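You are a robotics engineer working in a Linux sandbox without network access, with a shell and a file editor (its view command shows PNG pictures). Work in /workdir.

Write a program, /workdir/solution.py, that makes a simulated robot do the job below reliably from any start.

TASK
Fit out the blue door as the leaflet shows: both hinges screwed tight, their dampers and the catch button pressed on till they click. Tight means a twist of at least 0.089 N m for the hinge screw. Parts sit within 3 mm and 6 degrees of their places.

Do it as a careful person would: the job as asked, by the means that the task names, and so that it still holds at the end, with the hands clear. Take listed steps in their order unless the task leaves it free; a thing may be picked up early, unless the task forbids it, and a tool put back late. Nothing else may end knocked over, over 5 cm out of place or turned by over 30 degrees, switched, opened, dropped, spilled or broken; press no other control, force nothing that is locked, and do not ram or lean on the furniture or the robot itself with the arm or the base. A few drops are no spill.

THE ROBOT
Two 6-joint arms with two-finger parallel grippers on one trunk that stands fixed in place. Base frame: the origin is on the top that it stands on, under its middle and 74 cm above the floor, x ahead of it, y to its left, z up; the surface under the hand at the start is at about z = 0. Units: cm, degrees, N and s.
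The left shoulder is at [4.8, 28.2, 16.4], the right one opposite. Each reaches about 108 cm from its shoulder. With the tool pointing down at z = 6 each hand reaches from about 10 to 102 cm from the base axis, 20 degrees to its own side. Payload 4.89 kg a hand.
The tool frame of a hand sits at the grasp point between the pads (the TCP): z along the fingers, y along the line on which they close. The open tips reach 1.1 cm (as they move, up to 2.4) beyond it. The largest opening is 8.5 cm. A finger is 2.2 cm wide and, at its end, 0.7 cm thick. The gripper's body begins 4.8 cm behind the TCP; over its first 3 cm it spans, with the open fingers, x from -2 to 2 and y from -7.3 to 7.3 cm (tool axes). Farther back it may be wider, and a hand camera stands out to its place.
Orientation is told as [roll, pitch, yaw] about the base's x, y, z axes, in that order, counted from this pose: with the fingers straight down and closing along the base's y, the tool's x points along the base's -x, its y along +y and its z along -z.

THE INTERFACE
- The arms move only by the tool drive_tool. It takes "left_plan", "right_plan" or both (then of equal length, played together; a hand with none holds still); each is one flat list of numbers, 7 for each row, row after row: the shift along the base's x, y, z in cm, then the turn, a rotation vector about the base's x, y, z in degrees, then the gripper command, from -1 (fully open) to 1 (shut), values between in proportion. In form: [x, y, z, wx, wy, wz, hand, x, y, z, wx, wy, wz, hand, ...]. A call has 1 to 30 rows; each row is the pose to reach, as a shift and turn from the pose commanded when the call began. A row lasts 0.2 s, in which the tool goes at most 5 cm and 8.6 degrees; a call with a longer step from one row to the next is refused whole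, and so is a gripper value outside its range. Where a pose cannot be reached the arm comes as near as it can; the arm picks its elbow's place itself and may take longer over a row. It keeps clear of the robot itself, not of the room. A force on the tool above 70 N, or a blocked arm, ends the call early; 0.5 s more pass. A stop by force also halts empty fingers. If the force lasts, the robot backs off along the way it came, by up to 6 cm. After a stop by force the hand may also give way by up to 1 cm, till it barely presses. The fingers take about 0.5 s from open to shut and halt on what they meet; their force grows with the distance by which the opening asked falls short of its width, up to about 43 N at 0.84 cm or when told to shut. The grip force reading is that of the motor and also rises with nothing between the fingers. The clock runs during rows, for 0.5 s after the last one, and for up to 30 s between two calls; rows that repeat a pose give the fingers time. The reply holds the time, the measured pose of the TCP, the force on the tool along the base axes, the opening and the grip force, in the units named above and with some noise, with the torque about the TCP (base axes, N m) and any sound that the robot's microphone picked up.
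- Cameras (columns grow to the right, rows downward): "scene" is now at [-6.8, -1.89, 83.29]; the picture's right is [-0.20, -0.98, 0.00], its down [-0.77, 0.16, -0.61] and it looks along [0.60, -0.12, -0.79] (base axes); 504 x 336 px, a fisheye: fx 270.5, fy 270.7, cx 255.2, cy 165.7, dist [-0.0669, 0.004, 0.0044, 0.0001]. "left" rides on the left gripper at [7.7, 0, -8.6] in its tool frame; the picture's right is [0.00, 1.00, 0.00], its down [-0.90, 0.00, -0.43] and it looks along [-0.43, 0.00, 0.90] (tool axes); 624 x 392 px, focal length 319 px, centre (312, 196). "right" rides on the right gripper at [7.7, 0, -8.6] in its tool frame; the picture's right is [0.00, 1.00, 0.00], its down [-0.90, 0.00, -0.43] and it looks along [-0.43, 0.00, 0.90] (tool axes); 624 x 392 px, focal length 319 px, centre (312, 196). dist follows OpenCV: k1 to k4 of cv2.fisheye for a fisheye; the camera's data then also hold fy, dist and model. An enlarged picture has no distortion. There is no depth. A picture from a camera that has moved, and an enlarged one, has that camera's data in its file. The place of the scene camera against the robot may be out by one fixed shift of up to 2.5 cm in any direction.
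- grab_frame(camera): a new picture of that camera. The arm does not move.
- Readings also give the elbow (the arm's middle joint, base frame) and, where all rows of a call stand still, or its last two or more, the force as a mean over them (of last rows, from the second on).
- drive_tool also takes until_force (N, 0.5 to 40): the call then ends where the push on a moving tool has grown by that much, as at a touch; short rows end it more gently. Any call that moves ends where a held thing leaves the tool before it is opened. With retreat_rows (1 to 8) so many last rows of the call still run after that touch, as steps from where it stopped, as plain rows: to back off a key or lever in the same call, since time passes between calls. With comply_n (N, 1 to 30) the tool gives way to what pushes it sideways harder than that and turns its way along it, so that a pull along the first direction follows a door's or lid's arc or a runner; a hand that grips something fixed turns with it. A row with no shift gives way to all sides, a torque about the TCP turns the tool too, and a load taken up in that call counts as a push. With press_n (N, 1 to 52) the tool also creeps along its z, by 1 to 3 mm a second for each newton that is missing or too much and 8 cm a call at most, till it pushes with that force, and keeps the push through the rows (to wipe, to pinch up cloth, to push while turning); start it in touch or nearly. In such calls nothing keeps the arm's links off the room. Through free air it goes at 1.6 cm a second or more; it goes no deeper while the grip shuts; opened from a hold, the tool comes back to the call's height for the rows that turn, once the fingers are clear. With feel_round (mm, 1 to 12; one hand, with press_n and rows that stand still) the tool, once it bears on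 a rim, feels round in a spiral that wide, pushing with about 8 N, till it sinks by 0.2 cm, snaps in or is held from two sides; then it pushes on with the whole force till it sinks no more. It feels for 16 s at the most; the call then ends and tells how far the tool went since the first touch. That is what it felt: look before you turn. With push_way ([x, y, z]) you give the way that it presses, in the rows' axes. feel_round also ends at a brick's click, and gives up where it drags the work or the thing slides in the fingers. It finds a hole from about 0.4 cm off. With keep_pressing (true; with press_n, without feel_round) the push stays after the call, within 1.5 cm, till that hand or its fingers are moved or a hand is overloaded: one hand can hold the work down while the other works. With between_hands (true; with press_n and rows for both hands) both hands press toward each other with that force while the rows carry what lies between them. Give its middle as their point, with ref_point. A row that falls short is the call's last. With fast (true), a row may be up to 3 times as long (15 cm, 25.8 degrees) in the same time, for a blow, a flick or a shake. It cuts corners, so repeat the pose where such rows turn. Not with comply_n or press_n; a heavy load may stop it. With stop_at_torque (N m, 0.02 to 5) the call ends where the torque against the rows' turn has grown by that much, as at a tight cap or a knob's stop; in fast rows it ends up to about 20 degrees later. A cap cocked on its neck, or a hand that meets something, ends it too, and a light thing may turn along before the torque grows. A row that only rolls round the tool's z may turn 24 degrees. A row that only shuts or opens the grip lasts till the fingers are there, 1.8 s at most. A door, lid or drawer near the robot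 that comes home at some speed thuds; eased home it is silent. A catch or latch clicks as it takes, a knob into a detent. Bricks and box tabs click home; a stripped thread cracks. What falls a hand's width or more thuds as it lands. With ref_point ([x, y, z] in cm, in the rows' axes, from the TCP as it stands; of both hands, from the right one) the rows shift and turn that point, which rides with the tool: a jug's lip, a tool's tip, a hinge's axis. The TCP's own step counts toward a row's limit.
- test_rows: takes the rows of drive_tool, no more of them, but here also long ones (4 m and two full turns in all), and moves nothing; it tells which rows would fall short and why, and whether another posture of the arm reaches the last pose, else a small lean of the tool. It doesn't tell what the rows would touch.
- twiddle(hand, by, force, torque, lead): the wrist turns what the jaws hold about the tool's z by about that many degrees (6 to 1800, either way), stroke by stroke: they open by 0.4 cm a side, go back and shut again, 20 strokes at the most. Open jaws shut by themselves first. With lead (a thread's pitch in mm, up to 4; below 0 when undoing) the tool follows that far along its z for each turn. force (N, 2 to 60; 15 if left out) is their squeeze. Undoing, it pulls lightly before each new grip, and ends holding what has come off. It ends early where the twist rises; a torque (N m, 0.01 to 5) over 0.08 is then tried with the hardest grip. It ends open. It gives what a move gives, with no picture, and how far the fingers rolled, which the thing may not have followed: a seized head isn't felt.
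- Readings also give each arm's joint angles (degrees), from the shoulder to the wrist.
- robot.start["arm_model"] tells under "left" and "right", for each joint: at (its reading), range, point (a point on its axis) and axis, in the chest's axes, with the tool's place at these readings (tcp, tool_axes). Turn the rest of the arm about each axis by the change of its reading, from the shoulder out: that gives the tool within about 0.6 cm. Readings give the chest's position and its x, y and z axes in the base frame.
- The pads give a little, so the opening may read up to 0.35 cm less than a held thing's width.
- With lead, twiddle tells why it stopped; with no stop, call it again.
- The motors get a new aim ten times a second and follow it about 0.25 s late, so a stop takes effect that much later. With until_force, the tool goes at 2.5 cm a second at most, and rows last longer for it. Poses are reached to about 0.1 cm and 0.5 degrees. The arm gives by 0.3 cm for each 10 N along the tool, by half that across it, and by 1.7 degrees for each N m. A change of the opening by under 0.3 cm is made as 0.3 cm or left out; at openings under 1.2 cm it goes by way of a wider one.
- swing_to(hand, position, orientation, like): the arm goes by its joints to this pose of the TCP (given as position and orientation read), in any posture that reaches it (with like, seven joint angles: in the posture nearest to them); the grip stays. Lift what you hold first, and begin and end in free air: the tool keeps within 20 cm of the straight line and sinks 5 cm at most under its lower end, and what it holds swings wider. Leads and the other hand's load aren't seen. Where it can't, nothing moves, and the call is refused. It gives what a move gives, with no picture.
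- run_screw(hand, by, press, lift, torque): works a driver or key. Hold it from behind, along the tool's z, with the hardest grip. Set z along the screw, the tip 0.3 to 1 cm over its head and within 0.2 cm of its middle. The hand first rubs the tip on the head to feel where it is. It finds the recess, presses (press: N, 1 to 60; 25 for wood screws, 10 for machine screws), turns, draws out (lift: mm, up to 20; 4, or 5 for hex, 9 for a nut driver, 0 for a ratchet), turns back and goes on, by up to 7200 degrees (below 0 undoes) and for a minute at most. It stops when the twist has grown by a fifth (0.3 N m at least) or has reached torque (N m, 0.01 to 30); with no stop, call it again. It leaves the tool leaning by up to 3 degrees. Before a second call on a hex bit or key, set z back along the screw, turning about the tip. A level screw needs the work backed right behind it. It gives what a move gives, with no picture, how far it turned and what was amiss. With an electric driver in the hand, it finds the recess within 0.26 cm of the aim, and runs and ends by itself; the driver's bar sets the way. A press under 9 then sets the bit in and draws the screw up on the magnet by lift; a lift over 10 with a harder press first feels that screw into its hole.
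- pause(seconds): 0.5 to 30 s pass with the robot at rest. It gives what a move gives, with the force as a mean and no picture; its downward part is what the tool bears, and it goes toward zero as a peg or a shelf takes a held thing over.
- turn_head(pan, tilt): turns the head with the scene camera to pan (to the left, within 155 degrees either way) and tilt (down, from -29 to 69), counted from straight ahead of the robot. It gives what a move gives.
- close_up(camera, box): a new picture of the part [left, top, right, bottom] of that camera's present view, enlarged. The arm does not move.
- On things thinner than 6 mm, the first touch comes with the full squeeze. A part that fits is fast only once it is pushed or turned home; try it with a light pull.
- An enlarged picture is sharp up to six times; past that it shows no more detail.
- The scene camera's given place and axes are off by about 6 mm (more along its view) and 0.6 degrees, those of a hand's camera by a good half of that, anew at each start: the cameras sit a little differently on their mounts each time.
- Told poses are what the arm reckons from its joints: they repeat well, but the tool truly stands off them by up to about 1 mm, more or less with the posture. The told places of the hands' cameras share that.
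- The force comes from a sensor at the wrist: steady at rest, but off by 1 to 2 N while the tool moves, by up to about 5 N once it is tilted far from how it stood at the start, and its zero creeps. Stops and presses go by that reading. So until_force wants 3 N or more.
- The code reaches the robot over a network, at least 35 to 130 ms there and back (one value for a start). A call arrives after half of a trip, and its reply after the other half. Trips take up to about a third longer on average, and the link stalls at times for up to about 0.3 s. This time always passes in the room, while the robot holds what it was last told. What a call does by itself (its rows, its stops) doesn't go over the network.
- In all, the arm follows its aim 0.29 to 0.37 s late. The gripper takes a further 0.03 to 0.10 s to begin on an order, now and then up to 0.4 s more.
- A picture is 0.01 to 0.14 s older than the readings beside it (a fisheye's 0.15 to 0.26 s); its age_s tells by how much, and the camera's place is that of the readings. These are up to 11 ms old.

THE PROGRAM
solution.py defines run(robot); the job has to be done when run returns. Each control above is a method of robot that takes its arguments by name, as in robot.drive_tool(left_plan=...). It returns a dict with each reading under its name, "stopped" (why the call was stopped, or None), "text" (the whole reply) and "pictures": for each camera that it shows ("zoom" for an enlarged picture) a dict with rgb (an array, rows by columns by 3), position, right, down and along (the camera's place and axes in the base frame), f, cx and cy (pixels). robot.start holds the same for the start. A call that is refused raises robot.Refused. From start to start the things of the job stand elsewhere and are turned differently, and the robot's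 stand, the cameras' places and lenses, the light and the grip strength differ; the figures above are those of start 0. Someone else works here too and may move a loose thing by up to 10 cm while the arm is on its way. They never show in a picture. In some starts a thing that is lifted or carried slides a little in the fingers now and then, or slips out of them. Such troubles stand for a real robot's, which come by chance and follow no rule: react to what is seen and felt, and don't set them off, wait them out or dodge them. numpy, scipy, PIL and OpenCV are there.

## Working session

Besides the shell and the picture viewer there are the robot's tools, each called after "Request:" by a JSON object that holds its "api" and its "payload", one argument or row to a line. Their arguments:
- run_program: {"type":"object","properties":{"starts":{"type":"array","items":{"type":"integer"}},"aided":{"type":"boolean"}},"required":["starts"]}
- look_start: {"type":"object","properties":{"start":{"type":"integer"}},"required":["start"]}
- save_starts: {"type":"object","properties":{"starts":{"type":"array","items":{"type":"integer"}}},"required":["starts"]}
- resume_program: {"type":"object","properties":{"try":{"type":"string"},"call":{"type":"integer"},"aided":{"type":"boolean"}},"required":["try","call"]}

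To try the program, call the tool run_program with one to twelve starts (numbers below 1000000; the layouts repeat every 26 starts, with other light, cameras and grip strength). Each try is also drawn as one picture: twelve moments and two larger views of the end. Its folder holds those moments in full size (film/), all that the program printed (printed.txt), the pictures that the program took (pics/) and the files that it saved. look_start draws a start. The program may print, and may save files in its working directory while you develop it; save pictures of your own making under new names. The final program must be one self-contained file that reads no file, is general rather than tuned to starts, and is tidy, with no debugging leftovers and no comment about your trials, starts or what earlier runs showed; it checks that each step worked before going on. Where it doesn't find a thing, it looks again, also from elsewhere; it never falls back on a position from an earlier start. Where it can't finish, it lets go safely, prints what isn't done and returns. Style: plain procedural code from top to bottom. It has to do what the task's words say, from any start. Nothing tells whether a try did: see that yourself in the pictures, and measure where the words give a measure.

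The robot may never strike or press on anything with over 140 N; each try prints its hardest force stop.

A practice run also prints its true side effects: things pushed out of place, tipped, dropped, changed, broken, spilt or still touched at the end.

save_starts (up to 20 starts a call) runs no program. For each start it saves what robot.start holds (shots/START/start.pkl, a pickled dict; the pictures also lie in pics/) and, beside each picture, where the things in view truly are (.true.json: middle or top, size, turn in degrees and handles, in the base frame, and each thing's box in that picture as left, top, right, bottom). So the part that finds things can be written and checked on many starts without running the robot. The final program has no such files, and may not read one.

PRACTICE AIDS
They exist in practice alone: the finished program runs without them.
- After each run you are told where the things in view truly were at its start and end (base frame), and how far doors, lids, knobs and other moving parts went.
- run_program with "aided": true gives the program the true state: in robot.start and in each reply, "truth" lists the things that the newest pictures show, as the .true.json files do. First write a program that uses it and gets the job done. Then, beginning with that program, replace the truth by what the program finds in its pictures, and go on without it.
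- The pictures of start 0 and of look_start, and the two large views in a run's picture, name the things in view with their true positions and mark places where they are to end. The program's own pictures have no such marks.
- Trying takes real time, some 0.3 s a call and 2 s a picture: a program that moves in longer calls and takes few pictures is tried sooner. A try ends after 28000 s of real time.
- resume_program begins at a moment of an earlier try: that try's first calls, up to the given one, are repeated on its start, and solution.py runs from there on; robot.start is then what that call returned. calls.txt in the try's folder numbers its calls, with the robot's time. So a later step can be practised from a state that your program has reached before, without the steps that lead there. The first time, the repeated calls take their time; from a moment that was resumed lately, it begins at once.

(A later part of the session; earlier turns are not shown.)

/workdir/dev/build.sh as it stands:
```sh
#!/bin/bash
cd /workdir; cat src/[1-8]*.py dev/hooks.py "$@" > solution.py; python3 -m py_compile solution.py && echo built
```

```bash
cd /workdir && dev/build.sh && wc -l solution.py src/*.py && cat src/8job.py
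```

```text
built
  1694 solution.py
   264 src/1vis.py
    49 src/2models.py
   328 src/3arm.py
   110 src/4look.py
   130 src/5find.py
    65 src/6locate.py
   134 src/7grip.py
   574 src/8job.py
  3348 total

# ---------------------------------------------------------------- keeping track of things

SEEN = 0.25
STIFFNESS = 33.0


def loose(kind=None):
    return [t for t in state["things"] if t["kind"] in PARTS and kind in (None, t["kind"]) and "seat" not in t]


def fitted():
    return [t for t in state["things"] if "seat" in t]


def set_pose(thing, T):
    """Note where a thing is; what is fitted to the door goes with it."""
    thing["pose"] = T
    for part in fitted():
        part["pose"] = door()["pose"] @ part["seat"]


def attach(part, seat):
    part["seat"], part["pose"] = seat, door()["pose"] @ seat


def over_door(spot):
    return (np.abs(apply(inverse(door()["pose"]), [*spot, 0])[:2]) < [12, 14.9]).all()


def hinge_at(cup):
    return min((t for t in fitted() if t["kind"] == "hinge"), key=lambda h: np.linalg.norm(h["seat"][:3, 3] - cup))


def seat_at(kind, place):
    """The pose in the door's frame of a part that is fitted at this place. A damper goes by its hinge."""
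    return hinge_at(place)["seat"] @ shift(DAMPER_SEAT) if kind == "damper" else shift(place)


def track(thing, views, point, but=None):
    """Follow the door or a board, which slide easily, in pictures of a point. Tells whether the pictures show it.

    The parts on the door help, and each hinge may have turned in its cup.
    """
    things = [thing] + [t for t in fitted() if thing is door() and t is not but]

    def moved(x, i):
        return shift(point) @ nudge([*x[:2], 0, 0, 0, x[2]]) @ shift(-point) @ things[i]["pose"] @ spin(x[3 + i] * Z)

    sights = [(t["shape"], v, lambda x, view, i=i: inverse(view["camera"]) @ moved(x, i)) for i, t in enumerate(things) for v in screened(views, t)]
    spread = [0.3, 0.3, 0.03 if thing is door() else 0.2] + [1.5 if t["kind"] == "hinge" else 0.01 for t in things]
    x, share = align(sights, spread, [0.6, 0.4, 0.25, 0.15, 0.1, 0.07], 0.05)
    if share > SEEN:
        for i, part in enumerate(things[1:]):
            part["seat"] = part["seat"] @ spin(x[4 + i] * Z)
        set_pose(thing, moved(x, 0))
    note("track", thing["kind"], x[:3], [round(float(turn_vector(t["seat"][:3, :3])[2]), 2) for t in things if t["kind"] == "hinge"], "share %.2f" % share)  # DEV
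    return share > SEEN


def track_door(hand, views, point, but=None):
    """Follow the door, first in a wide picture, which tells how it is turned and whether it has slid far, and then in the close ones."""
    T, share = fit(DOOR, door()["pose"], screened([snap(hand, point, 20)], door()), flat(0.5, 1), [1.2, 0.8, 0.5, 0.35, 0.25], shift(point))
    note("wide", (apply(T @ inverse(door()["pose"]), point) - point)[:2], "yaw %.2f share %.2f" % (turn_vector(T[:3, :3])[2], share))  # DEV
    slid = apply(T @ inverse(door()["pose"]), point) - point
    if share > SEEN:
        set_pose(door(), T if np.linalg.norm(slid) > 0.6 else shift(-slid) @ T)
    return track(door(), views, point, but)


def track_hinge(hinge, views):
    """Measure a hinge by itself, since it has some play in its cup."""
    T, share = fit(HINGE, hinge["pose"], screened(views, hinge), flat(0.08, 1.5), [0.3, 0.2, 0.12, 0.08, 0.06], hinge["pose"] @ shift(DAMPER_SEAT))
    note("hinge", (inverse(hinge["pose"] @ shift(DAMPER_SEAT)) @ T @ shift(DAMPER_SEAT))[:2, 3], "%.2f" % turn_vector((inverse(door()["pose"]) @ T)[:3, :3])[2], "share %.2f" % share)  # DEV
    if share > SEEN:
        attach(hinge, inverse(door()["pose"]) @ T)


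def note_fixed(views):
    for kind, T in find_fixed(views).items():
        set_pose((known(kind) or [add_thing(kind, T)])[0], T)


def look_over_table():
    """Find the fixed things in an overview, which is taken from elsewhere each time. Returns its pictures."""
    tag("over")  # DEV
    views = overview(*((0, 0), (4, 60), (-3, -60))[state["surveys"] % 3])
    state["surveys"] += 1
    note_fixed(views)
    return views


def inspect(part):
    """Look closely at the place where a part should be, and note how it lies. Tells whether it is there."""
    kind, radius = part["kind"], PARTS[part["kind"]][2]
    tag("see_" + kind)  # DEV
    for attempt in range(2):
        centre, views = middle_of(kind, part["pose"]), []
        for hand in nearer_first(centre):
            views += look_round(hand, centre, radius, 90 + 60 * attempt) if len(views) < 2 else []
        if len(views) < 2:
            return False
        part["pose"], share = locate(kind, views, centre)
        middle = middle_of(kind, part["pose"])
        note("located", kind, middle, "from", centre, "tilt", angle(part["pose"][:3, 2], Z).round(), "share %.2f" % share)  # DEV
        if share < SEEN - 0.08 or (share > SEEN + 0.07 and np.linalg.norm((middle - centre)[:2]) < radius / 2):
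            break
    slabs = [(t, placed(t["shape"]["solids"][0], t["pose"])) for t in known("door") + known("hinge board") + known("screw board")]
    others = [placed(s, t["pose"]) for t in loose() + fitted() if t is not part for s in t["shape"]["solids"]]
    if share < SEEN + 0.03 or clearance(middle[None, None], [s for _, s in slabs] + others)[0] < 0.1:
        return False
    for thing, slab in slabs:
        if kind == "screw" and clearance(np.array([[[*middle[:2], 0.8]]]), [slab])[0] < 1.9:
            track(thing, views, middle)
    return True


def seek(kind, spots):
    """Look closely at one spot after the other, till no part of this kind is missing."""
    count, middle, _ = PARTS[kind]
    while len(known(kind)) < count and (spot := next(spots, None)) is not None:
        part = add_thing(kind, shift([*spot, 2.5 if over_door(spot) else 1.2] - np.array(middle)))
        if not inspect(part):
            forget(part)


def find_parts(views):
    """Seek the parts that are missing in an overview."""
    for kind, (count, _, _) in PARTS.items():
        seek(kind, itertools.islice(candidates(views, kind), count + 4))


def find_again(kind):
    """Seek a part from above, and then round the point where it was lost, as it may lie on another one."""
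    point, state["lost"] = state["lost"], None
    find_parts(look_over_table())
    if point is not None:
        seek(kind, iter(point[:2] + np.array(sorted(itertools.product(range(-4, 5, 2), repeat=2), key=np.linalg.norm)[:21])))


def next_part(kind):
    """The loose part of this kind that is easiest to take, freshly looked at; None if none is found.

    One that lies on the door comes first, since it may be in the way.
    """
    for attempt in range(4):
        if state["lost"] is not None or not loose(kind):
            for part in loose() if attempt > 1 else ():
                forget(part)
            find_again(kind)
        if loose(kind):
            part = min(loose(kind), key=lambda p: min([g["cost"] for g in grasps(p)] + [99]) + 3 * p.get("setbacks", 0) - 8 * over_door(p["pose"][:2, 3]))
            if inspect(part):
                return part
            forget(part)
            state["lost"] = part["pose"][:3, 3]
    return None

# ---------------------------------------------------------------- handling

def holding(hand):
    """Whether the part is still between the fingers; one that is gone has to be sought again."""
    if state["load"][hand] and reading(hand, "width") < 0.25:
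        note("SLIPPED OUT")  # DEV
        state["load"][hand], state["lost"] = None, tool(hand)[:3, 3]
    return state["load"][hand] is not None


def upward_force(hand):
    return reading(hand, "contact_force")[2]


def resists(hand, free):
    """Whether what the hand holds stands a light pull; free is the force that was read in free air."""
    here = shift((upward_force(hand) - free) / STIFFNESS * Z) @ state["aim"][hand]
    play(hand, [shift(0.17 * Z) @ here] + [shift(0.34 * Z) @ here] * 3)
    pull = free - upward_force(hand)
    note("pull %.1f" % pull)  # DEV
    play(hand, [shift(z * Z) @ here for z in (0.25, 0.17, 0.08, 0, 0)])
    return pull > 2.5


def close_gently(hand):
    """Close step by step till the fingers meet something, so that they aren't driven up a sloping part."""
    for opening in np.arange(state["opening"][hand] - 0.4, 0.3, -0.4):
        if set_fingers(hand, opening) > opening + 0.15:
            break


def take(part, grasp):
    """Pick a part up. Tells whether it is in the hand."""
    hand, kind, up = grasp["hand"], part["kind"], grasp["up"]
    tag("take_" + kind)  # DEV
    set_fingers(hand, grasp["opening"])
    if not travel(hand, shift(2.5 * up) @ grasp["tool"]):
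        return False
    view = snap(hand, middle_of(kind, part["pose"]), PARTS[kind][2])
    T, share = refit(kind, part["pose"], screened([view], part), flat(0.15, 2))
    note("hover", (T - part["pose"])[:3, 3], "%.1f share %.2f" % (difference(T, part["pose"])[1], share))  # DEV
    if share < SEEN - 0.05 or difference(T, part["pose"])[0] > 0.4:
        return False
    G = T @ inverse(part["pose"]) @ grasp["tool"]
    if move(hand, shift(1.8 * up) @ G) and lower(hand, G, 5) < 0.17:
        free = upward_force(hand)
        part["held"] = inverse(tool(hand)) @ G @ grasp["held"]
        part["held"][1, 3] = grasp["held"][1, 3]
        if grasp["rough"]:
            close_gently(hand)
        width = set_fingers(hand, 0)
        if width > 0.25 and (grasp["rough"] or abs(width - grasp["width"]) < 0.25) and not (part.get("was set") and resists(hand, free)):
            forget(part)
            state["load"][hand] = part
            move(hand, shift(2.5 * up) @ G)
            return holding(hand)
        set_fingers(hand, grasp["opening"])
    move(hand, shift(2.5 * up) @ G)
    return False


def look_at_load(hand, grasp):
    """Measure how the part sits between the pads. Tells whether the picture shows it.

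    One picture doesn't tell the depth, so the part is only taken to have swung, or slid across the line of sight.
    """
    part = state["load"][hand]
    kind, T = part["kind"], tool(hand) @ part["held"]
    ray = unit((grasp["contact"] - MOUNT[:3, 3]) * [1, 0, 1])
    frame = tool(hand) @ pose(np.c_[np.cross(Y, ray), Y, ray], grasp["contact"])
    views = screened([snap(hand, middle_of(kind, T), PARTS[kind][2])], part)
    fits = []
    for slide, swung, cocked in itertools.product((0, -0.25, 0.25, -0.5, 0.5), (0, -15, 15, -30, 30), (0, -3, 3)):
        if not cocked or not (slide or swung):
            moved = bool(slide or swung)
            start = frame @ nudge([slide, 0, 0, cocked, swung, 0]) @ inverse(frame) @ T
            found, share = refit(kind, start, views, [0.15 if moved else 0.05, 0.03, 0.01, 2, 8 if moved else 3, 2], frame)
            fits.append((share - 0.08 * moved, found))
    share, best = max(fits, key=lambda f: f[0])
    d = inverse(frame) @ best @ inverse(T) @ frame  # DEV
    note("load", kind, d[:3, 3], turn_vector(d[:3, :3]), "share %.2f plain %.2f" % (share, fits[0][0]))  # DEV
    if share > SEEN - 0.05:
        part["held"] = inverse(tool(hand)) @ best
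    return share > SEEN - 0.05


def let_go(hand):
    """Open a little and leave the part where it is."""
    part, state["load"][hand] = state["load"][hand], None
    part["pose"] = tool(hand) @ part["held"]
    state["things"].append(part)
    set_fingers(hand, max(reading(hand, "width") + 0.7, 1.4))
    rise(hand, 3)


def lay_down(hand, grasp):
    """Set the part in the hand down on the door, by touch."""
    part = state["load"][hand]
    tag("lay_" + part["kind"])  # DEV
    for attempt in range(4):
        end = attempt < 2 and best_place(part, {**grasp, "held": part["held"]}, resting_places(part, hand), hand, 0.1)
        above = shift(1.6 * Z) @ end[1][0] @ inverse(part["held"]) if end else pose(facing(0), free_spot(part, hand) + 9 * Z)
        if travel(hand, above) or not holding(hand):
            break
        rise(hand, 3)
    for _ in range(16):
        if not holding(hand) or lower(hand, shift(-2.5 * Z) @ state["aim"][hand], 4) > 0.2:
            break
    if holding(hand):
        part["laid"] = True
        let_go(hand)

# ---------------------------------------------------------------- fitting

STEPS = ([("hinge", cup) for cup in CUPS] + [("screw", hole) for hole in HOLES] + [("tightening", hole) for hole in HOLES]
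         + [("damper", cup) for cup in CUPS] + [("button", BUTTON_HOLE)])
# How far above its seat a part comes to rest when it is set in, and how far above that its lower end is clear.
ENTRY = {"hinge": (0.0, 1.6), "screw": (1.05, 0.6), "damper": (0.15, 1.2), "button": (0.2, 1.2)}
TIGHT = 0.089
LEAD = 0.18
STARTING_TURN = 40
CLEAR = 0.065


def entries(kind, place):
    """The poses from which a part can be set on its seat. A screw is then turned a little, to start its thread."""
    P = door()["pose"] @ seat_at(kind, place) @ shift(ENTRY[kind][0] * Z)
    return [(0, [P @ spin((a - b) * Z) for b in ((0, STARTING_TURN / 2, STARTING_TURN) if kind == "screw" else [0])])
            for a in (range(0, 360, 20) if kind in ("screw", "button") else [0])]


def start_thread(hand, free):
    """Turn the screw that the hand has set on its hole, with a light push. Tells whether the thread has caught."""
    held = state["load"][hand]["held"]
    axis = shift((state["aim"][hand] @ held)[:3, 3])
    play(hand, [shift(-0.17 * Z) @ axis @ spin(-a * Z) @ inverse(axis) @ state["aim"][hand] for a in np.clip(np.arange(-14, STARTING_TURN + 21, 7), 0, STARTING_TURN)])
    return holding(hand) and resists(hand, free)


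def set_in(hand, grasp, place):
    """Bring the part in the hand to its place, set it in and let go. Tells whether it went in."""
    part = state["load"][hand]
    kind = part["kind"]
    tag("set_" + kind)  # DEV
    for aside in np.outer([0, 0.08, -0.08, 0.15, -0.15], Y if kind == "damper" else X):
        end = holding(hand) and best_place(part, {**grasp, "held": part["held"]}, entries(kind, place), hand, 0.1)
        if not end:
            return False
        S, E = door()["pose"] @ seat_at(kind, place), end[1][0] @ inverse(part["held"])
        if not travel(hand, shift(3.5 * Z - 3.5 * unit(E[:3, 0] * [1, 1, 0])) @ E, end[1][-1] @ inverse(part["held"])):
            continue
        views = [snap(hand, S[:3, 3], 5.5)]
        if not track_door(hand, views, S[:3, 3]):
            look_over_table()
            continue
        if kind == "damper":
            track_hinge(hinge_at(place), views)
        if not holding(hand) or not look_at_load(hand, grasp):
            return False
        way = [door()["pose"] @ seat_at(kind, place) @ shift(aside) @ inverse(S) @ P for P in end[1]]
        if not best_place(part, {**grasp, "held": part["held"]}, [(0, way)], hand, 0.1):
            continue
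        E = way[0] @ inverse(part["held"])
        if move(hand, shift(3 * Z) @ E) and move(hand, shift(ENTRY[kind][1] * Z) @ E) and holding(hand):
            free = upward_force(hand)
            # The first stop may be no more than a bump on the hole's rim.
            if lower(hand, shift(-0.4 * Z) @ E, 6) > 0.65 and holding(hand):
                lower(hand, shift(-0.4 * Z) @ E, 8)
            note("entry", aside, (tool(hand) @ part["held"] - way[0])[:3, 3])  # DEV
            if holding(hand) and tool(hand)[2, 3] - E[2, 3] < 0.25 and (kind != "screw" or start_thread(hand, free)):
                part["was set"] = True
                let_go(hand)
                return True
        note("SETBACK entry")  # DEV
        rise(hand, 3)
    return False


def measure(hand, part, place, heights, yaws=(0,)):
    """Look at a part on its seat, near one of these heights and turns. Returns its pose against the seat; None if it isn't there."""
    kind = part["kind"]
    for attempt in range(2):
        tag("check_" + kind)  # DEV
        spot = middle_of(kind, door()["pose"] @ seat_at(kind, place) @ shift(np.mean(heights) * Z))
        views = look_round(hand, spot, max(4.0, 1.2 * PARTS[kind][2]), 60 + 60 * attempt)
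        if not views or not track_door(hand, views, spot, part):
            look_over_table()
            continue
        S, views = door()["pose"] @ seat_at(kind, place), screened(views, part)
        T, share = max((refit(kind, S @ nudge([0, 0, z, 0, 0, a]), views, [0.1, 0.1, 0.15, 2, 2, 2]) for z in heights for a in yaws), key=lambda f: f[1])
        off = inverse(S) @ T
        note("measured", kind, off[:3, 3], turn_vector(off[:3, :3]), "share %.2f" % share)  # DEV
        if share > SEEN and np.linalg.norm(off[:2, 3]) < 0.27 and angle(off[:3, 2], Z) < 5:
            part["pose"] = T
            return off
    return None


def upright(hand, point, yaw=0):
    """The tool pointing down with its fingertips at a point of the door, turned so far from closing along the hinges' arms."""
    return door()["pose"] @ pose(facing(yaw - 90 * SIDE[hand]), point + tip_length(0.9) * Z)


def grips_head(hand):
    return 0.7 < set_fingers(hand, 0) < 1.05


def straddle(hand, hole, height):
    """Feel for the flange with the fingers on either side of a screw's head. Returns the point where they touch; None if they don't get there."""
    set_fingers(hand, 1.4)
    if not travel(hand, upright(hand, hole + (height + 1.2) * Z)):
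        return None
    lower(hand, upright(hand, hole - 0.4 * Z), 4)
    flange = tool(hand)[2, 3] - upright(hand, hole)[2, 3]
    note("flange %.3f" % flange)  # DEV
    return hole + flange * Z if abs(flange) < 0.25 else None


def run_down(hand, flange, height):
    """Spin a screw in between the fingertips, in long strokes that pass over the hinge's knuckle, till its head is nearly down."""
    tag("run")  # DEV
    heads = np.linspace(height, 0.14, int((height - 0.14) / LEAD * 360 / 240) + 2)
    stroke, tips = 360 * (heads[0] - heads[1]) / LEAD, np.maximum(heads - 0.15, 0.22)
    if not move(hand, upright(hand, flange + tips[0] * Z)):
        return
    back = stroke / 2 - SIDE[hand] * reading(hand, "joint angles")[6]
    for sink in -np.diff(tips):
        if roll(hand, back, 20) or not grips_head(hand) or roll(hand, -stroke, 20, sink):
            return
        set_fingers(hand, 1.4)
        back = stroke


def hover(hand, T):
    """Bring the tool to T at just the right height. The arm doesn't follow a tiny step, so each further try starts from higher up."""
    if not drive(hand, line(state["aim"][hand], T)):
        return False
    for _ in range(16):
        error = tool(hand)[2, 3] - T[2, 3]
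        note("level %.3f" % error)  # DEV
        if abs(error) < 0.028:
            return True
        state["aim"][hand] = shift(0.2 * error * Z) @ state["aim"][hand]
        play(hand, [shift(0.45 * Z) @ T] * 3 + [T] * 3)
    return False


def tighten(hand, flange, height):
    """Turn a screw in short strokes till the fingers slide round its head, and test the twist that it then stands. Tells whether it is tight.

    The hand rolls back a little at the stop that ends a test, so slow strokes follow, which draw the screw tighter still.
    """
    tag("tighten")  # DEV
    start, strokes = upright(hand, flange + CLEAR * Z, 35), ["quick"] * (int(height / LEAD * 360 / 70) + 3) + ["test"]
    for _ in range(30):
        if not hover(hand, start):
            return False
        level = tool(hand)[2, 3]
        if grips_head(hand) and tool(hand)[2, 3] < level + 0.03:
            stroke = strokes.pop(0)
            if stroke == "test":
                stood = roll(hand, -70, 8, stop_at_torque=TIGHT + 0.003) and reading(hand, "width") > 0.7
                strokes = ["slow"] * 4 if stood else ["quick", "quick", "test"]
            elif roll(hand, -70, 12 if stroke == "quick" else 2.4) or reading(hand, "width") < 0.7:
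                strokes.insert(0, stroke)
        set_fingers(hand, 1.4)
        if not strokes:
            return True
    return False


def screw_home(hole):
    """Screw the screw that stands in this hole down and tight. Tells whether it is."""
    screw = min(known("screw"), key=lambda s: np.linalg.norm((s["seat"][:3, 3] - hole)[:2]))
    for attempt in range(6):
        checkpoint("home")  # DEV
        hand = nearer_first(screw["pose"][:3, 3])[attempt > 3]
        off = measure(hand, screw, hole, np.arange(0, 1.2, 0.15))
        if off is None:
            continue
        height = max(off[2, 3], 0)
        attach(screw, shift(hole + height * Z))
        flange, tight = straddle(hand, hole, height), False
        if flange is not None and height > 0.3:
            run_down(hand, flange, height)
        elif flange is not None:
            tight = tighten(hand, flange, height)
        set_fingers(hand, 1.4)
        rise(hand, 3)
        if tight:
            attach(screw, shift(hole))
            return True
    return False


def press_home(hand, part, place):
    """Press a part with the shut fingertips till it clicks. Tells whether it has clicked and sits on its seat."""
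    heights = [0, ENTRY[part["kind"]][0]]
    if measure(hand, part, place, heights) is None:
        return False
    if state["clicks"]:
        return True
    tag("press")  # DEV
    # A damper overhangs the door, so it is pressed on its inner half, where the door doesn't tip.
    top = apply(seat_at(part["kind"], place), [-0.6, 0, 1.9] if part["kind"] == "damper" else [0, 0, 0.96])
    set_fingers(hand, 0)
    if travel(hand, upright(hand, top + 1.2 * Z)):
        lower(hand, upright(hand, top - 0.3 * Z), 5)
        for force in (22, 30, 38, 45, 52):
            if not state["clicks"]:
                play(hand, [state["aim"][hand]] * 10, press_n=force)
        rise(hand, 3)
    return state["clicks"] > 0 and measure(hand, part, place, heights) is not None


def square_up(hand, hinge, cup):
    """Check that a hinge sits in its cup, and turn it into line by its arm if it is askew. Tells whether it sits square."""
    for _ in range(4):
        off = measure(hand, hinge, cup, [0], range(-48, 49, 8))
        if off is None or off[2, 3] > 0.25:
            return False
        yaw = turn_vector(off[:3, :3])[2]
        if abs(yaw) < 1.6:
            return True
        tag("square")  # DEV
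        arc = [door()["pose"] @ shift(cup) @ spin(a * Z) @ pose(facing(0), [4.2, 0, 0.8 + tip_length(1.4)]) for a in np.linspace(yaw, 0, 12)]
        set_fingers(hand, 2.4)
        if travel(hand, shift(2.5 * Z) @ arc[0], arc[-1]) and lower(hand, arc[0], 5) < 0.17 and set_fingers(hand, 0) > 1.1:
            drive(hand, arc)
        set_fingers(hand, 2.4)
        rise(hand, 3)
    return False


def hinge_is_ready(hole):
    """See to it that the hinge is square with a screw's hole: it is free to turn in its cup till it has a screw."""
    cup, hinge = min(CUPS, key=lambda c: np.linalg.norm(c - hole)), hinge_at(hole)
    if any(t["kind"] == "screw" and np.linalg.norm(t["seat"][:3, 3] - cup) < 4 for t in fitted()):
        return True
    del hinge["seat"]
    if square_up(nearer_first(hinge["pose"][:3, 3])[0], hinge, cup):
        attach(hinge, shift(cup))
        return True
    return install("hinge", cup)


def settle(hand, part, place):
    """Check a hinge that was set in, or press a damper or the button home. Tells whether the part is as it should be."""
    if part["kind"] == "screw":
        return True
    checkpoint("fast", hand=hand, part=part, place=place)  # DEV
    return square_up(hand, part, place) if part["kind"] == "hinge" else press_home(hand, part, place)


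def install(kind, place):
    """Fetch a part of this kind and fit it at a place, which is given in the door's frame. Tells whether that worked."""
    state["tried"] = []
    for _ in range(12):
        checkpoint(kind)  # DEV
        part = (kind != "screw" or hinge_is_ready(place)) and next_part(kind)
        if not part:
            return False
        grasp = plan(part, entries(kind, place))
        note("PLAN", kind, grasp and {k: np.round(v, 2).tolist() if k not in ("hand", "rough", "direct") else v for k, v in grasp.items() if k not in ("tool", "held", "place")}, grasp and angle(grasp["tool"][:3, 2], -Z).round())  # DEV
        state["tried"] += [grasp["tool"]] if grasp else []
        if grasp is None or not take(part, grasp):
            note("SETBACK take")  # DEV
            part["setbacks"], part["laid"] = part.get("setbacks", 0) + 1, False
            continue
        hand, state["clicks"] = grasp["hand"], 0
        if grasp["direct"] and set_in(hand, grasp, place):
            if settle(hand, part, place):
                attach(part, seat_at(kind, place) @ shift(ENTRY[kind][0] * Z * (kind == "screw")))
                return True
            note("SETBACK fast")  # DEV
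            part["laid"] = True
        elif holding(hand):
            note("SETBACK set_in" if grasp["direct"] else "")  # DEV
            lay_down(hand, grasp)
    return False


def prepare():
    """Find the door, learn the cameras' places from it, and find the parts. Tells whether the door was found."""
    for _ in range(3):
        views = look_over_table()
        if known("door"):
            tag("cal")  # DEV
            calibrate("right", True)
            calibrate("left", False)
            for view in views:
                view["tool"] = shift(state["offset"][view["hand"]]) @ view["tool"]
                view["camera"] = view["tool"] @ state["mount"][view["hand"]]
            note_fixed(views)
            find_parts(views)
            return True
    return False


def do_step(kind, place):
    """Fit a part, or tighten a screw, at a place on the door. Tells whether that worked."""
    return screw_home(place) if kind == "tightening" else install(kind, place)


def run(robot):
    steps = list(STEPS)
    wake(robot)
    if prepare():
        while steps and do_step(*steps[0]):
            print(steps[0][0], "done", state["reply"]["clock"])  # DEV
            steps.pop(0)
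            state["step"] = len(STEPS) - len(steps)  # DEV
    for hand in SIDE:
        park(hand)
    checkpoint("end")  # DEV
    print("Not done: " + ", ".join(kind for kind, _ in steps) if steps else "The door is fitted out.")
```

```bash
cd /workdir && cp solution.py dev/sol_058.py && cat src/3arm.py src/4look.py
```

```text
# ---------------------------------------------------------------- the hands

DOWN = np.diag([-1.0, 1.0, -1.0])
WIDEST = 8.5
OTHER = {"left": "right", "right": "left"}
SIDE = {"left": 1, "right": -1}
HIGH = 35.0
ROUGH = 1.0
POLE = [-2.0, 0.0]

# A finger, counted from the middle of its pad's front edge, and the rest of the hand in the tool frame.
PAD = block((-1.1, 1.1), (0, 0.75), (-3.75, 0))
KNUCKLE = np.vstack([block((-0.75, 0.75), (0.7, 1.4), (-3.75, -0.6)), block((-1.4, 1.4), (0.2, 3.2), (-5.8, -4.2))])
LINKS = np.vstack([block((-1.9, 1.9), (0, 3.4), (-6, -5.5)), block((-1.9, 1.9), (0, 5.7), (-10, -8.6))])
BODY = [lathe((4.3, -6.3), (4.3, -18)), block((4, 10.3), (-2.2, 2.2), (-12, -7.2)), block((-6.3, -4), (-2.2, 2.2), (-12, -7.3))]
FINGER_SKIN = np.vstack([skin(block((-1.1, 1.1), (0, 0.75), (-1.5, 0)), 0.3), skin(PAD, 0.6), skin(KNUCKLE, 0.5), skin(LINKS, 1.5)])
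BODY_SKIN = np.vstack([skin(b, 2.0) for b in BODY])

state = {}


def call(name, **arguments):
    """Use one of the robot's controls. A refused call has moved nothing and counts as stopped."""
    try:
        reply = getattr(state["robot"], name)(**arguments)
    except state["robot"].Refused as refusal:
        return {"stopped": "refused", "text": str(refusal)}
    if "left_position" in reply:
        state["reply"] = reply
        state["clicks"] += any(line.startswith("heard") and ("snap" in line or "click" in line) for line in reply["text"].split("\n"))
    return reply


def reading(hand, name):
    return np.array(state["reply"][f"{hand}_{name}"], float)


def tool(hand):
    R = Rotation.from_euler("xyz", reading(hand, "orientation"), degrees=True).as_matrix()
    return pose(R @ DOWN, reading(hand, "position") + state["offset"][hand])


def tip_length(opening):
    """How far the fingertips reach beyond the tool point."""
    return np.sqrt(5.749 ** 2 - (opening / 2 - 0.57) ** 2) - 3.3


def both_fingers(points, opening):
    finger = points + [0, opening / 2, tip_length(opening)]
    return [finger, finger * [1, -1, 1]]


def hand_cloud(opening):
    return np.vstack(both_fingers(FINGER_SKIN, opening) + [BODY_SKIN])


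def facing(yaw, pitch=0.0):
    """The hand pointing down, turned about the vertical; pitch lifts the camera's side."""
    return turn(yaw * Z) @ turn(pitch * Y) @ DOWN


def swing(a, b):
    """The shortest turn that takes direction a to b, as a rotation vector."""
    axis = np.cross(a, b)
    return axis * angle(a, b) / np.linalg.norm(axis) if np.linalg.norm(axis) > 1e-9 else angle(a, b) * Y


def lean_and_twist(R):
    """Split an orientation into a twist about the vertical and a lean that follows it."""
    lean = swing(-Z, R[:, 2])
    return lean, turn_vector(turn(-lean) @ R @ DOWN)[2]

# ---------------------------------------------------------------- room to move

def add_thing(kind, T, **facts):
    state["things"].append({"kind": kind, "pose": T, "shape": SHAPES.get(kind), **facts})
    return state["things"][-1]


def forget(thing):
    state["things"] = [t for t in state["things"] if t is not thing]


def known(kind):
    return [t for t in state["things"] if t["kind"] == kind]


def door():
    return known("door")[0]


def nearer_first(point):
    return ["left", "right"] if point[1] > door()["pose"][1, 3] else ["right", "left"]


def obstacles(skip=None, shrink=0.0):
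    return [placed(s, t["pose"], shrink) for t in state["things"] if t is not skip for s in t["shape"]["solids"]]


def clearance(clouds, solids, enough=2.0):
    """The least gap between each cloud of points and the solids or the table. Heights are well known, so they count threefold."""
    gaps = np.minimum(3 * clouds[..., 2].min(1), enough)
    low, high = clouds.min((0, 1)) - enough, clouds.max((0, 1)) + enough
    for body in solids:
        a, b = body["points"].min(0), body["points"].max(0)
        if (a > high).any() or (b < low).any():
            continue
        margin = np.array([enough, enough, enough / 3])
        which, index = np.nonzero(((clouds > a - margin) & (clouds < b + margin)).all(2))
        planes = body["planes"] / np.linalg.norm(body["planes"][:, :3] * [1, 1, 1 / 3], axis=1, keepdims=True)
        np.minimum.at(gaps, which, (clouds[which, index] @ planes[:, :3].T + planes[:, 3]).max(1))
    return gaps


def clouds_at(poses, cloud):
    poses = np.array(poses)
    return cloud @ poses[:, :3, :3].transpose(0, 2, 1) + poses[:, None, :3, 3]


def arm_pose(hand, joints):
    """Pose of the tool at these joint angles, with each joint's point and axis."""
    model = state["robot"].start["arm_model"][hand]
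    T = shift(state["robot"].start["chest position"])
    points, axes = [], []
    for i in (0, 1, 3, 4, 5, 6):
        point, axis = np.array(model["point"][i]), unit(model["axis"][i])
        points.append(apply(T, point))
        axes.append(T[:3, :3] @ axis)
        R = turn(axis * (joints[i] - model["at"][i]))
        T = T @ pose(R, point - R @ point)
    return T @ pose(np.array(model["tool_axes"]).T, model["tcp"]), np.array(points), np.array(axes)


def solve_joints(hand, T, joints):
    """Joint angles near the given ones that put the tool at T; None if there are none."""
    joints = joints.copy()
    for _ in range(20):
        now, points, axes = arm_pose(hand, joints)
        error = np.r_[T[:3, 3] - now[:3, 3], 20 * cv2.Rodrigues(T[:3, :3] @ now[:3, :3].T)[0][:, 0]]
        if np.linalg.norm(error) < 0.2:
            return joints
        J = np.c_[np.cross(axes, now[:3, 3] - points), 20 * axes].T
        step = np.degrees(np.linalg.solve(J.T @ J + np.eye(6), J.T @ error))
        joints[[0, 1, 3, 4, 5, 6]] += step / max(1, np.abs(step).max() / 20)
    return None


def along(*corners):
    return np.vstack([np.linspace(a, b, 6) for a, b in zip(corners, corners[1:])])


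def arm_lines(hand, joints):
    """Points along the base and upper arm, the forearm, the wrist and the hand."""
    T, (base, shoulder, elbow, first, second, _), _ = arm_pose(hand, joints)
    return (along(base * [1, 1, 0], base, shoulder, elbow + shoulder - base), along(elbow, first),
            along(first, second, apply(T, -24.2 * Z), apply(T, -8 * Z)), apply(T, [[0, 0, 2], [7.7, 0, -9.5]]))


def apart(a, b):
    return np.linalg.norm(a[:, None] - b[None], axis=2).min()


def posture_is_clear(hand, joints, tall, slack):
    """Whether the joints are in range and the links keep off the table, the tall solids and, with so much slack, the robot."""
    limits = np.array(state["robot"].start["arm_model"][hand]["range"])
    if (joints < limits[:, 0] + [2, 2, 0, 12, 2, 2, 3]).any() or (joints > limits[:, 1] - [2, 2, 0, 2, 2, 2, 3]).any():
        return False
    trunk, forearm, wrist, ends = arm_lines(hand, joints)
    links = np.vstack([forearm, wrist[:12]])
    gaps = (apart(trunk, wrist) - 14.6, apart(trunk, ends) - 12.4, apart(state["resting"][OTHER[hand]], np.vstack([forearm, wrist, ends])) - 17,
            np.linalg.norm(np.vstack([trunk, links, ends])[:, :2] - POLE, axis=1).min() - 16)
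    return min(gaps) > -slack and links[:, 2].min() > 11 and all((links @ s["planes"][:, :3].T + s["planes"][:, 3]).max(1).min() > 9 for s in tall)


def line(A, B, winding=0, pace=1.0):
    """Poses from A to B, a row apart. The hand twists the short way (winding 0), the long way (-1) or by a full turn more (1)."""
    (lean_a, twist_a), (lean_b, twist_b) = lean_and_twist(A[:3, :3]), lean_and_twist(B[:3, :3])
    twist = (twist_b - twist_a + 180) % 360 - 180
    twist += np.copysign(360, twist) * winding
    n = int(max(np.linalg.norm(B[:3, 3] - A[:3, 3]) / 4, (np.linalg.norm(lean_b - lean_a) + abs(twist)) / 8) / pace) + 1
    return [pose(turn(lean_a + s * (lean_b - lean_a)) @ turn((twist_a + s * twist) * Z) @ DOWN, A[:3, 3] + s * (B[:3, 3] - A[:3, 3]))
            for s in np.arange(1, n + 1) / n]


def follow(hand, poses, check_all=True):
    """Whether the arm can take these poses, one after the other, from where it stands."""
    tall = [placed(s, t["pose"]) for t in state["things"] if t["kind"] == "leaflet" for s in t["shape"]["solids"]]
    joints = reading(hand, "joint angles")
    for i in range((len(poses) - 1) % 2, len(poses), 2):
        joints, last = solve_joints(hand, poses[i], joints), i == len(poses) - 1
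        if joints is None or ((check_all or last) and not posture_is_clear(hand, joints, tall, 0 if last else 1.5)):
            return False
    return True


def windings(hand, T):
    """The ways round by which the wrist reaches T."""
    return (winding for winding in (0, -1, 1) if follow(hand, line(state["aim"][hand], T, winding, 2.0), False))


def allowed(hand, poses):
    """Whether the robot, too, finds every pose in reach."""
    some = [poses[i] for i in np.unique(np.linspace(0, len(poses) - 1, 30).astype(int))]
    plan = rows(state["aim"][hand], some, state["opening"][hand])
    plan = plan[np.linalg.norm(plan[:, 3:6], axis=1) < 300]
    return "every row is in reach" in call("test_rows", **{hand + "_plan": plan.ravel().tolist()})["text"]


def raised(T, height):
    return shift(max(height - T[2, 3], 0) * Z) @ T


def route(hand, T, then=None):
    """Poses that take the hand up, across and down to T clear of everything, so that it can go on to then; None if there are none."""
    A, load, solids = state["aim"][hand], state["load"][hand], obstacles()
    cloud = hand_cloud(state["opening"][hand])
    if load:
        cloud = np.vstack([cloud] + [apply(load["held"], s["points"]) for s in load["shape"]["solids"]])
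    if clearance(clouds_at([T], cloud), solids)[0] < 0:
        return None
    for winding in windings(hand, T):
        for detour, height in itertools.product((None, (40, 10 * SIDE[hand]), (40, 45 * SIDE[hand])), (0, 6, 8, 11, 15, 22, HIGH)):
            up, over = raised(A, height), raised(T, height)
            across = line(up, over, winding)
            if detour:
                first, last = (pose(E[:3, :3], [*detour, E[2, 3]]) for E in (up, over))
                across = line(up, first) + line(first, last, winding) + line(last, over)
            if clearance(clouds_at([up] + across, cloud) - 0.5 * Z, solids).min() < 1.5:
                continue
            poses = (line(A, up, pace=0.5) + [up] if up[2, 3] > A[2, 3] else []) + across
            poses += [over] + line(over, T, pace=0.5) if over[2, 3] > T[2, 3] else []
            if follow(hand, poses) and (then is None or follow(hand, poses + [then], False)) and allowed(hand, poses):
                return poses
    return None

# ---------------------------------------------------------------- moving

def rows(start, poses, opening):
    """The rows that lead from start through the poses; their turns run on past half a turn."""
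    plan = [np.zeros(7)]
    for T in poses:
        vector = turn_vector(T[:3, :3] @ start[:3, :3].T)
        if np.linalg.norm(vector - plan[-1][3:6]) > 180:
            vector -= 360 * unit(vector)
        plan.append(np.r_[T[:3, 3] - start[:3, 3], vector, 1 - 2 * opening / WIDEST])
    return np.array(plan[1:])


def play(hand, poses, **options):
    """Drive through the poses. Rows count from the pose last commanded, which a stop or a push leaves unknown."""
    reply = call("drive_tool", **{hand + "_plan": rows(state["aim"][hand], poses, state["opening"][hand]).ravel().tolist()}, **options)
    reply["stopped"] = reply["stopped"] or ("out of reach" if "out of reach" in reply["text"] else None)
    state["aim"][hand] = tool(hand) if reply["stopped"] or "press_n" in options else poses[-1]
    return reply


def difference(A, B):
    """How far two poses are apart, in cm and in degrees."""
    return np.linalg.norm(A[:3, 3] - B[:3, 3]), np.linalg.norm(turn_vector(A[:3, :3] @ B[:3, :3].T))


def drive(hand, poses):
    """Play the poses in calls of a length that is allowed, and correct what is left over. Tells whether the tool got there."""
    T = poses[-1]
    for part in np.array_split(np.array(poses + [T, T]), (len(poses) + 1) // 20 + 1):
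        if play(hand, part)["stopped"]:
            return False
    far, askew = difference(tool(hand), T)
    if far > 0.22 or askew > 0.9:
        state["aim"][hand] = tool(hand)
        if far < 1.5 and askew < 4:
            play(hand, [T, T])
            far, askew = difference(tool(hand), T)
    return far < 0.35 and askew < 1.5


def move(hand, T):
    return drive(hand, line(state["aim"][hand], T, pace=0.5))


def lower(hand, T, force):
    """Go slowly to T, making up for how far the fingertips stand off their aim, and stop at a touch. Returns how far short of T they are."""
    tips = tip_length(state["opening"][hand]) * Z
    state["aim"][hand] = shift(apply(tool(hand), tips) - apply(state["aim"][hand], tips)) @ state["aim"][hand]
    start = state["aim"][hand][:3, 3]
    steps = np.linspace(start, T[:3, 3], min(27, int(np.linalg.norm(T[:3, 3] - start) / 0.12) + 1) + 1)[1:]
    play(hand, [pose(T[:3, :3], p) for p in steps] + [T, T], until_force=force)
    return np.linalg.norm(apply(tool(hand), tips) - apply(T, tips))


def rise(hand, height):
    return move(hand, shift(height * Z) @ state["aim"][hand])


def roll(hand, degrees, step, sink=0.0, **options):
    """Turn the hand about its own axis, so many degrees a row, as it sinks. Tells whether it was stopped."""
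    start, n = state["aim"][hand], int(abs(degrees) / step) + 1
    return bool(play(hand, [shift(-sink * s * Z) @ start @ spin(-degrees * s * Z) for s in np.arange(1, n + 1) / n], **options)["stopped"])


def set_fingers(hand, opening):
    state["opening"][hand] = opening
    play(hand, [state["aim"][hand]] * 3)
    return float(reading(hand, "width"))


def rest_pose(hand):
    return pose(facing(0), [36, 52 * SIDE[hand], HIGH + 2])


def park(hand):
    """Take a hand out of the other's way."""
    if difference(state["aim"][hand], rest_pose(hand))[0] < 2:
        return True
    for _ in range(3):
        poses = route(hand, rest_pose(hand))
        if poses and drive(hand, poses):
            return True
        rise(hand, 4)
    return False


def travel(hand, T, then=None):
    """Go to T by a clear route, with the other hand out of the way. Tells whether the tool got there."""
    park(OTHER[hand])
    poses = route(hand, T, then)
    return poses is not None and drive(hand, poses)

# ---------------------------------------------------------------- looking

MOUNT = pose(np.array([[0, 1, 0], [-0.9027, 0, -0.4303], [-0.4303, 0, 0.9027]]).T, [7.67, 0, -8.62])


def snap(hand, point, radius):
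    """An enlarged picture from a hand's camera that shows radius cm around a point."""
    lens, camera = state["robot"].start["pictures"][hand], tool(hand) @ state["mount"][hand]
    size = np.array(lens["rgb"].shape[1::-1])
    seen = apply(inverse(camera), point)
    half = size / size[1] * np.clip(lens["f"] * radius / seen[2], size[1] / 12, size[1] / 2)
    middle = np.clip(seen[:2] / seen[2] * lens["f"] + [lens["cx"], lens["cy"]], half, size - half)
    picture = call("close_up", camera=hand, box=[int(round(b)) for b in (*(middle - half), *(middle + half))])["pictures"]["zoom"]
    view = {"hand": hand, "tool": tool(hand), "opening": float(reading(hand, "width")), "camera": camera, "f": picture["f"],
            "centre": np.array([picture["cx"], picture["cy"]]) - 0.5, "tones": tones(picture["rgb"]), "slopes": {}}
    record(view, picture["rgb"])  # DEV
    return view


def screened(views, own=None):
    """The views, with the fingers and the known things but one as screens that hide what lies behind them."""
    result = []
    for view in views:
        to_camera, load = inverse(view["camera"]), state["load"][view["hand"]]
        bodies = [placed(solid(f), to_camera @ view["tool"]) for part in (PAD, KNUCKLE, LINKS) for f in both_fingers(part, view["opening"])]
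        things = [(t, t["pose"]) for t in state["things"]] + ([(load, view["tool"] @ load["held"])] if load else [])
        bodies += [placed(s, to_camera @ T, 0.04) for t, T in things if t is not own for s in t["shape"]["solids"]]
        outlines = [pixels(view, np.maximum(b["points"], [-np.inf, -np.inf, 1])) for b in bodies]
        result.append({**view, "screens": [b["planes"] for b, uv in zip(bodies, outlines)
                                           if (uv.max(0) > 0).all() and (uv.min(0) < view["tones"].shape[1::-1]).all()]})
    return result


def slant(azimuth, tilt):
    """The line of sight of a camera that stands toward azimuth, so many degrees off the vertical."""
    return turn(azimuth * Z) @ turn(tilt * Y) @ -Z


def look(hand, point, radius, ray, distance, yaw=None):
    """A picture of a point along a ray, past the fingers; None if the hand cannot get there with room to open and shut."""
    yaw = lean_and_twist(state["aim"][hand][:3, :3])[1] if yaw is None else yaw
    cloud = np.vstack([hand_cloud(0), hand_cloud(WIDEST)])
    for twist in yaw + np.array([0, 45, -45, 90, -90, 135, -135, 180]):
        R = facing(twist, 11.4 - np.degrees(np.arctan2(ray @ turn(twist * Z) @ X, -ray[2])))
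        T = pose(R, point - distance * ray - R @ state["mount"][hand][:3, 3])
        if clearance(clouds_at([T], cloud), obstacles())[0] > 1.2 and travel(hand, T):
            return snap(hand, point, radius)
    return None


def look_round(hand, point, radius, first):
    """Pictures of a point from three sides, avoiding those from which a fixed thing hides it."""
    distance = max(20, 4.2 * radius)
    walls = [placed(s, t["pose"]) for t in state["things"] if t["kind"] in ("door", "driver", "leaflet") for s in t["shape"]["solids"]]
    views = []
    for side in first + np.array([0, 120, 240]):
        for aside, tilt in ((0, 26), (30, 26), (-30, 26), (0, 16), (55, 26), (-55, 26), (0, 6)):
            ray = slant(side + aside, tilt)
            if any(hidden(s["planes"], point - distance * ray, point[None], 0.05)[0] for s in walls):
                continue
            view = look(hand, point, radius, ray, distance)
            if view:
                views.append(view)
                break
    return views


def overview(aside=0.0, yaw=0.0):
    """Pictures of the whole table from high above."""
    views = []
    for hand, side in SIDE.items():
        for x, y in ((25, 42), (40, 42), (55, 42), (55, 14), (40, 14), (25, 14)):
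            views.append(look(hand, np.array([x + aside, (y + aside) * side, 0]), 15, -Z, 46, yaw))
    return [v for v in views if v]


def calibrate(hand, is_first):
    """Learn how a camera sits on its hand from pictures of the door's holes, and bring both hands to one frame."""
    side, views = SIDE[hand], []
    near, far = CUPS[::side]
    for spot, yaw, azimuth, tilt, distance in ((near, 0, 0, 0, 20), (near, -85, 95, 16, 17), (near, -140, 40, 18, 17), (far, -85, 60, 5, 20),
                                               (far, 0, 180, 30, 18), (far, 85, 265, 25, 18), (near, 85, 200, 20, 17), (BUTTON_HOLE, 0, 0, 12, 20)):
        views.append(look(hand, apply(door()["pose"], spot), 2.8, slant(azimuth * side, tilt), distance, yaw * side))
    views.append(look(hand, door()["pose"][:3, 3], 20, -Z, 40, 0))
    views = [v for v in views if v]

    def place(x, view):
        return inverse(view["tool"] @ MOUNT @ nudge(x[6:])) @ door()["pose"] @ nudge(x[:6])

    x, share = align([(DOOR, v, place) for v in views], [0.5, 0.5, 0.03, 0.01, 0.01, 1.5] + [0.5] * 6,
                     [1, 0.7, 0.5, 0.3, 0.2, 0.12, 0.08, 0.06], 0.06)
    note("cal", hand, len(views), x, share)  # DEV
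    seen = door()["pose"] @ nudge(x[:6])
    if is_first:
        door()["pose"] = pose(seen[:3, :3], [*seen[:2, 3], DOOR_TOP])
    state["mount"][hand] = MOUNT @ nudge(x[6:])
    state["offset"][hand] = door()["pose"][:3, 3] - seen[:3, 3]
    state["aim"][hand] = shift(state["offset"][hand]) @ state["aim"][hand]


def wake(robot):
    """Set up the state and lift both hands above everything on the table."""
    state.update(robot=robot, reply=robot.start, things=[], tried=[], lost=None, clicks=0, surveys=0, aim={}, resting={})
    for name, value in (("opening", WIDEST), ("mount", MOUNT), ("offset", np.zeros(3)), ("load", None)):
        state[name] = dict.fromkeys(SIDE, value)
    for hand in SIDE:
        state["aim"][hand] = tool(hand)
        state["resting"][hand] = np.vstack(arm_lines(hand, solve_joints(hand, rest_pose(hand), reading(hand, "joint angles"))))
        move(hand, raised(tool(hand), HIGH + 2))
```

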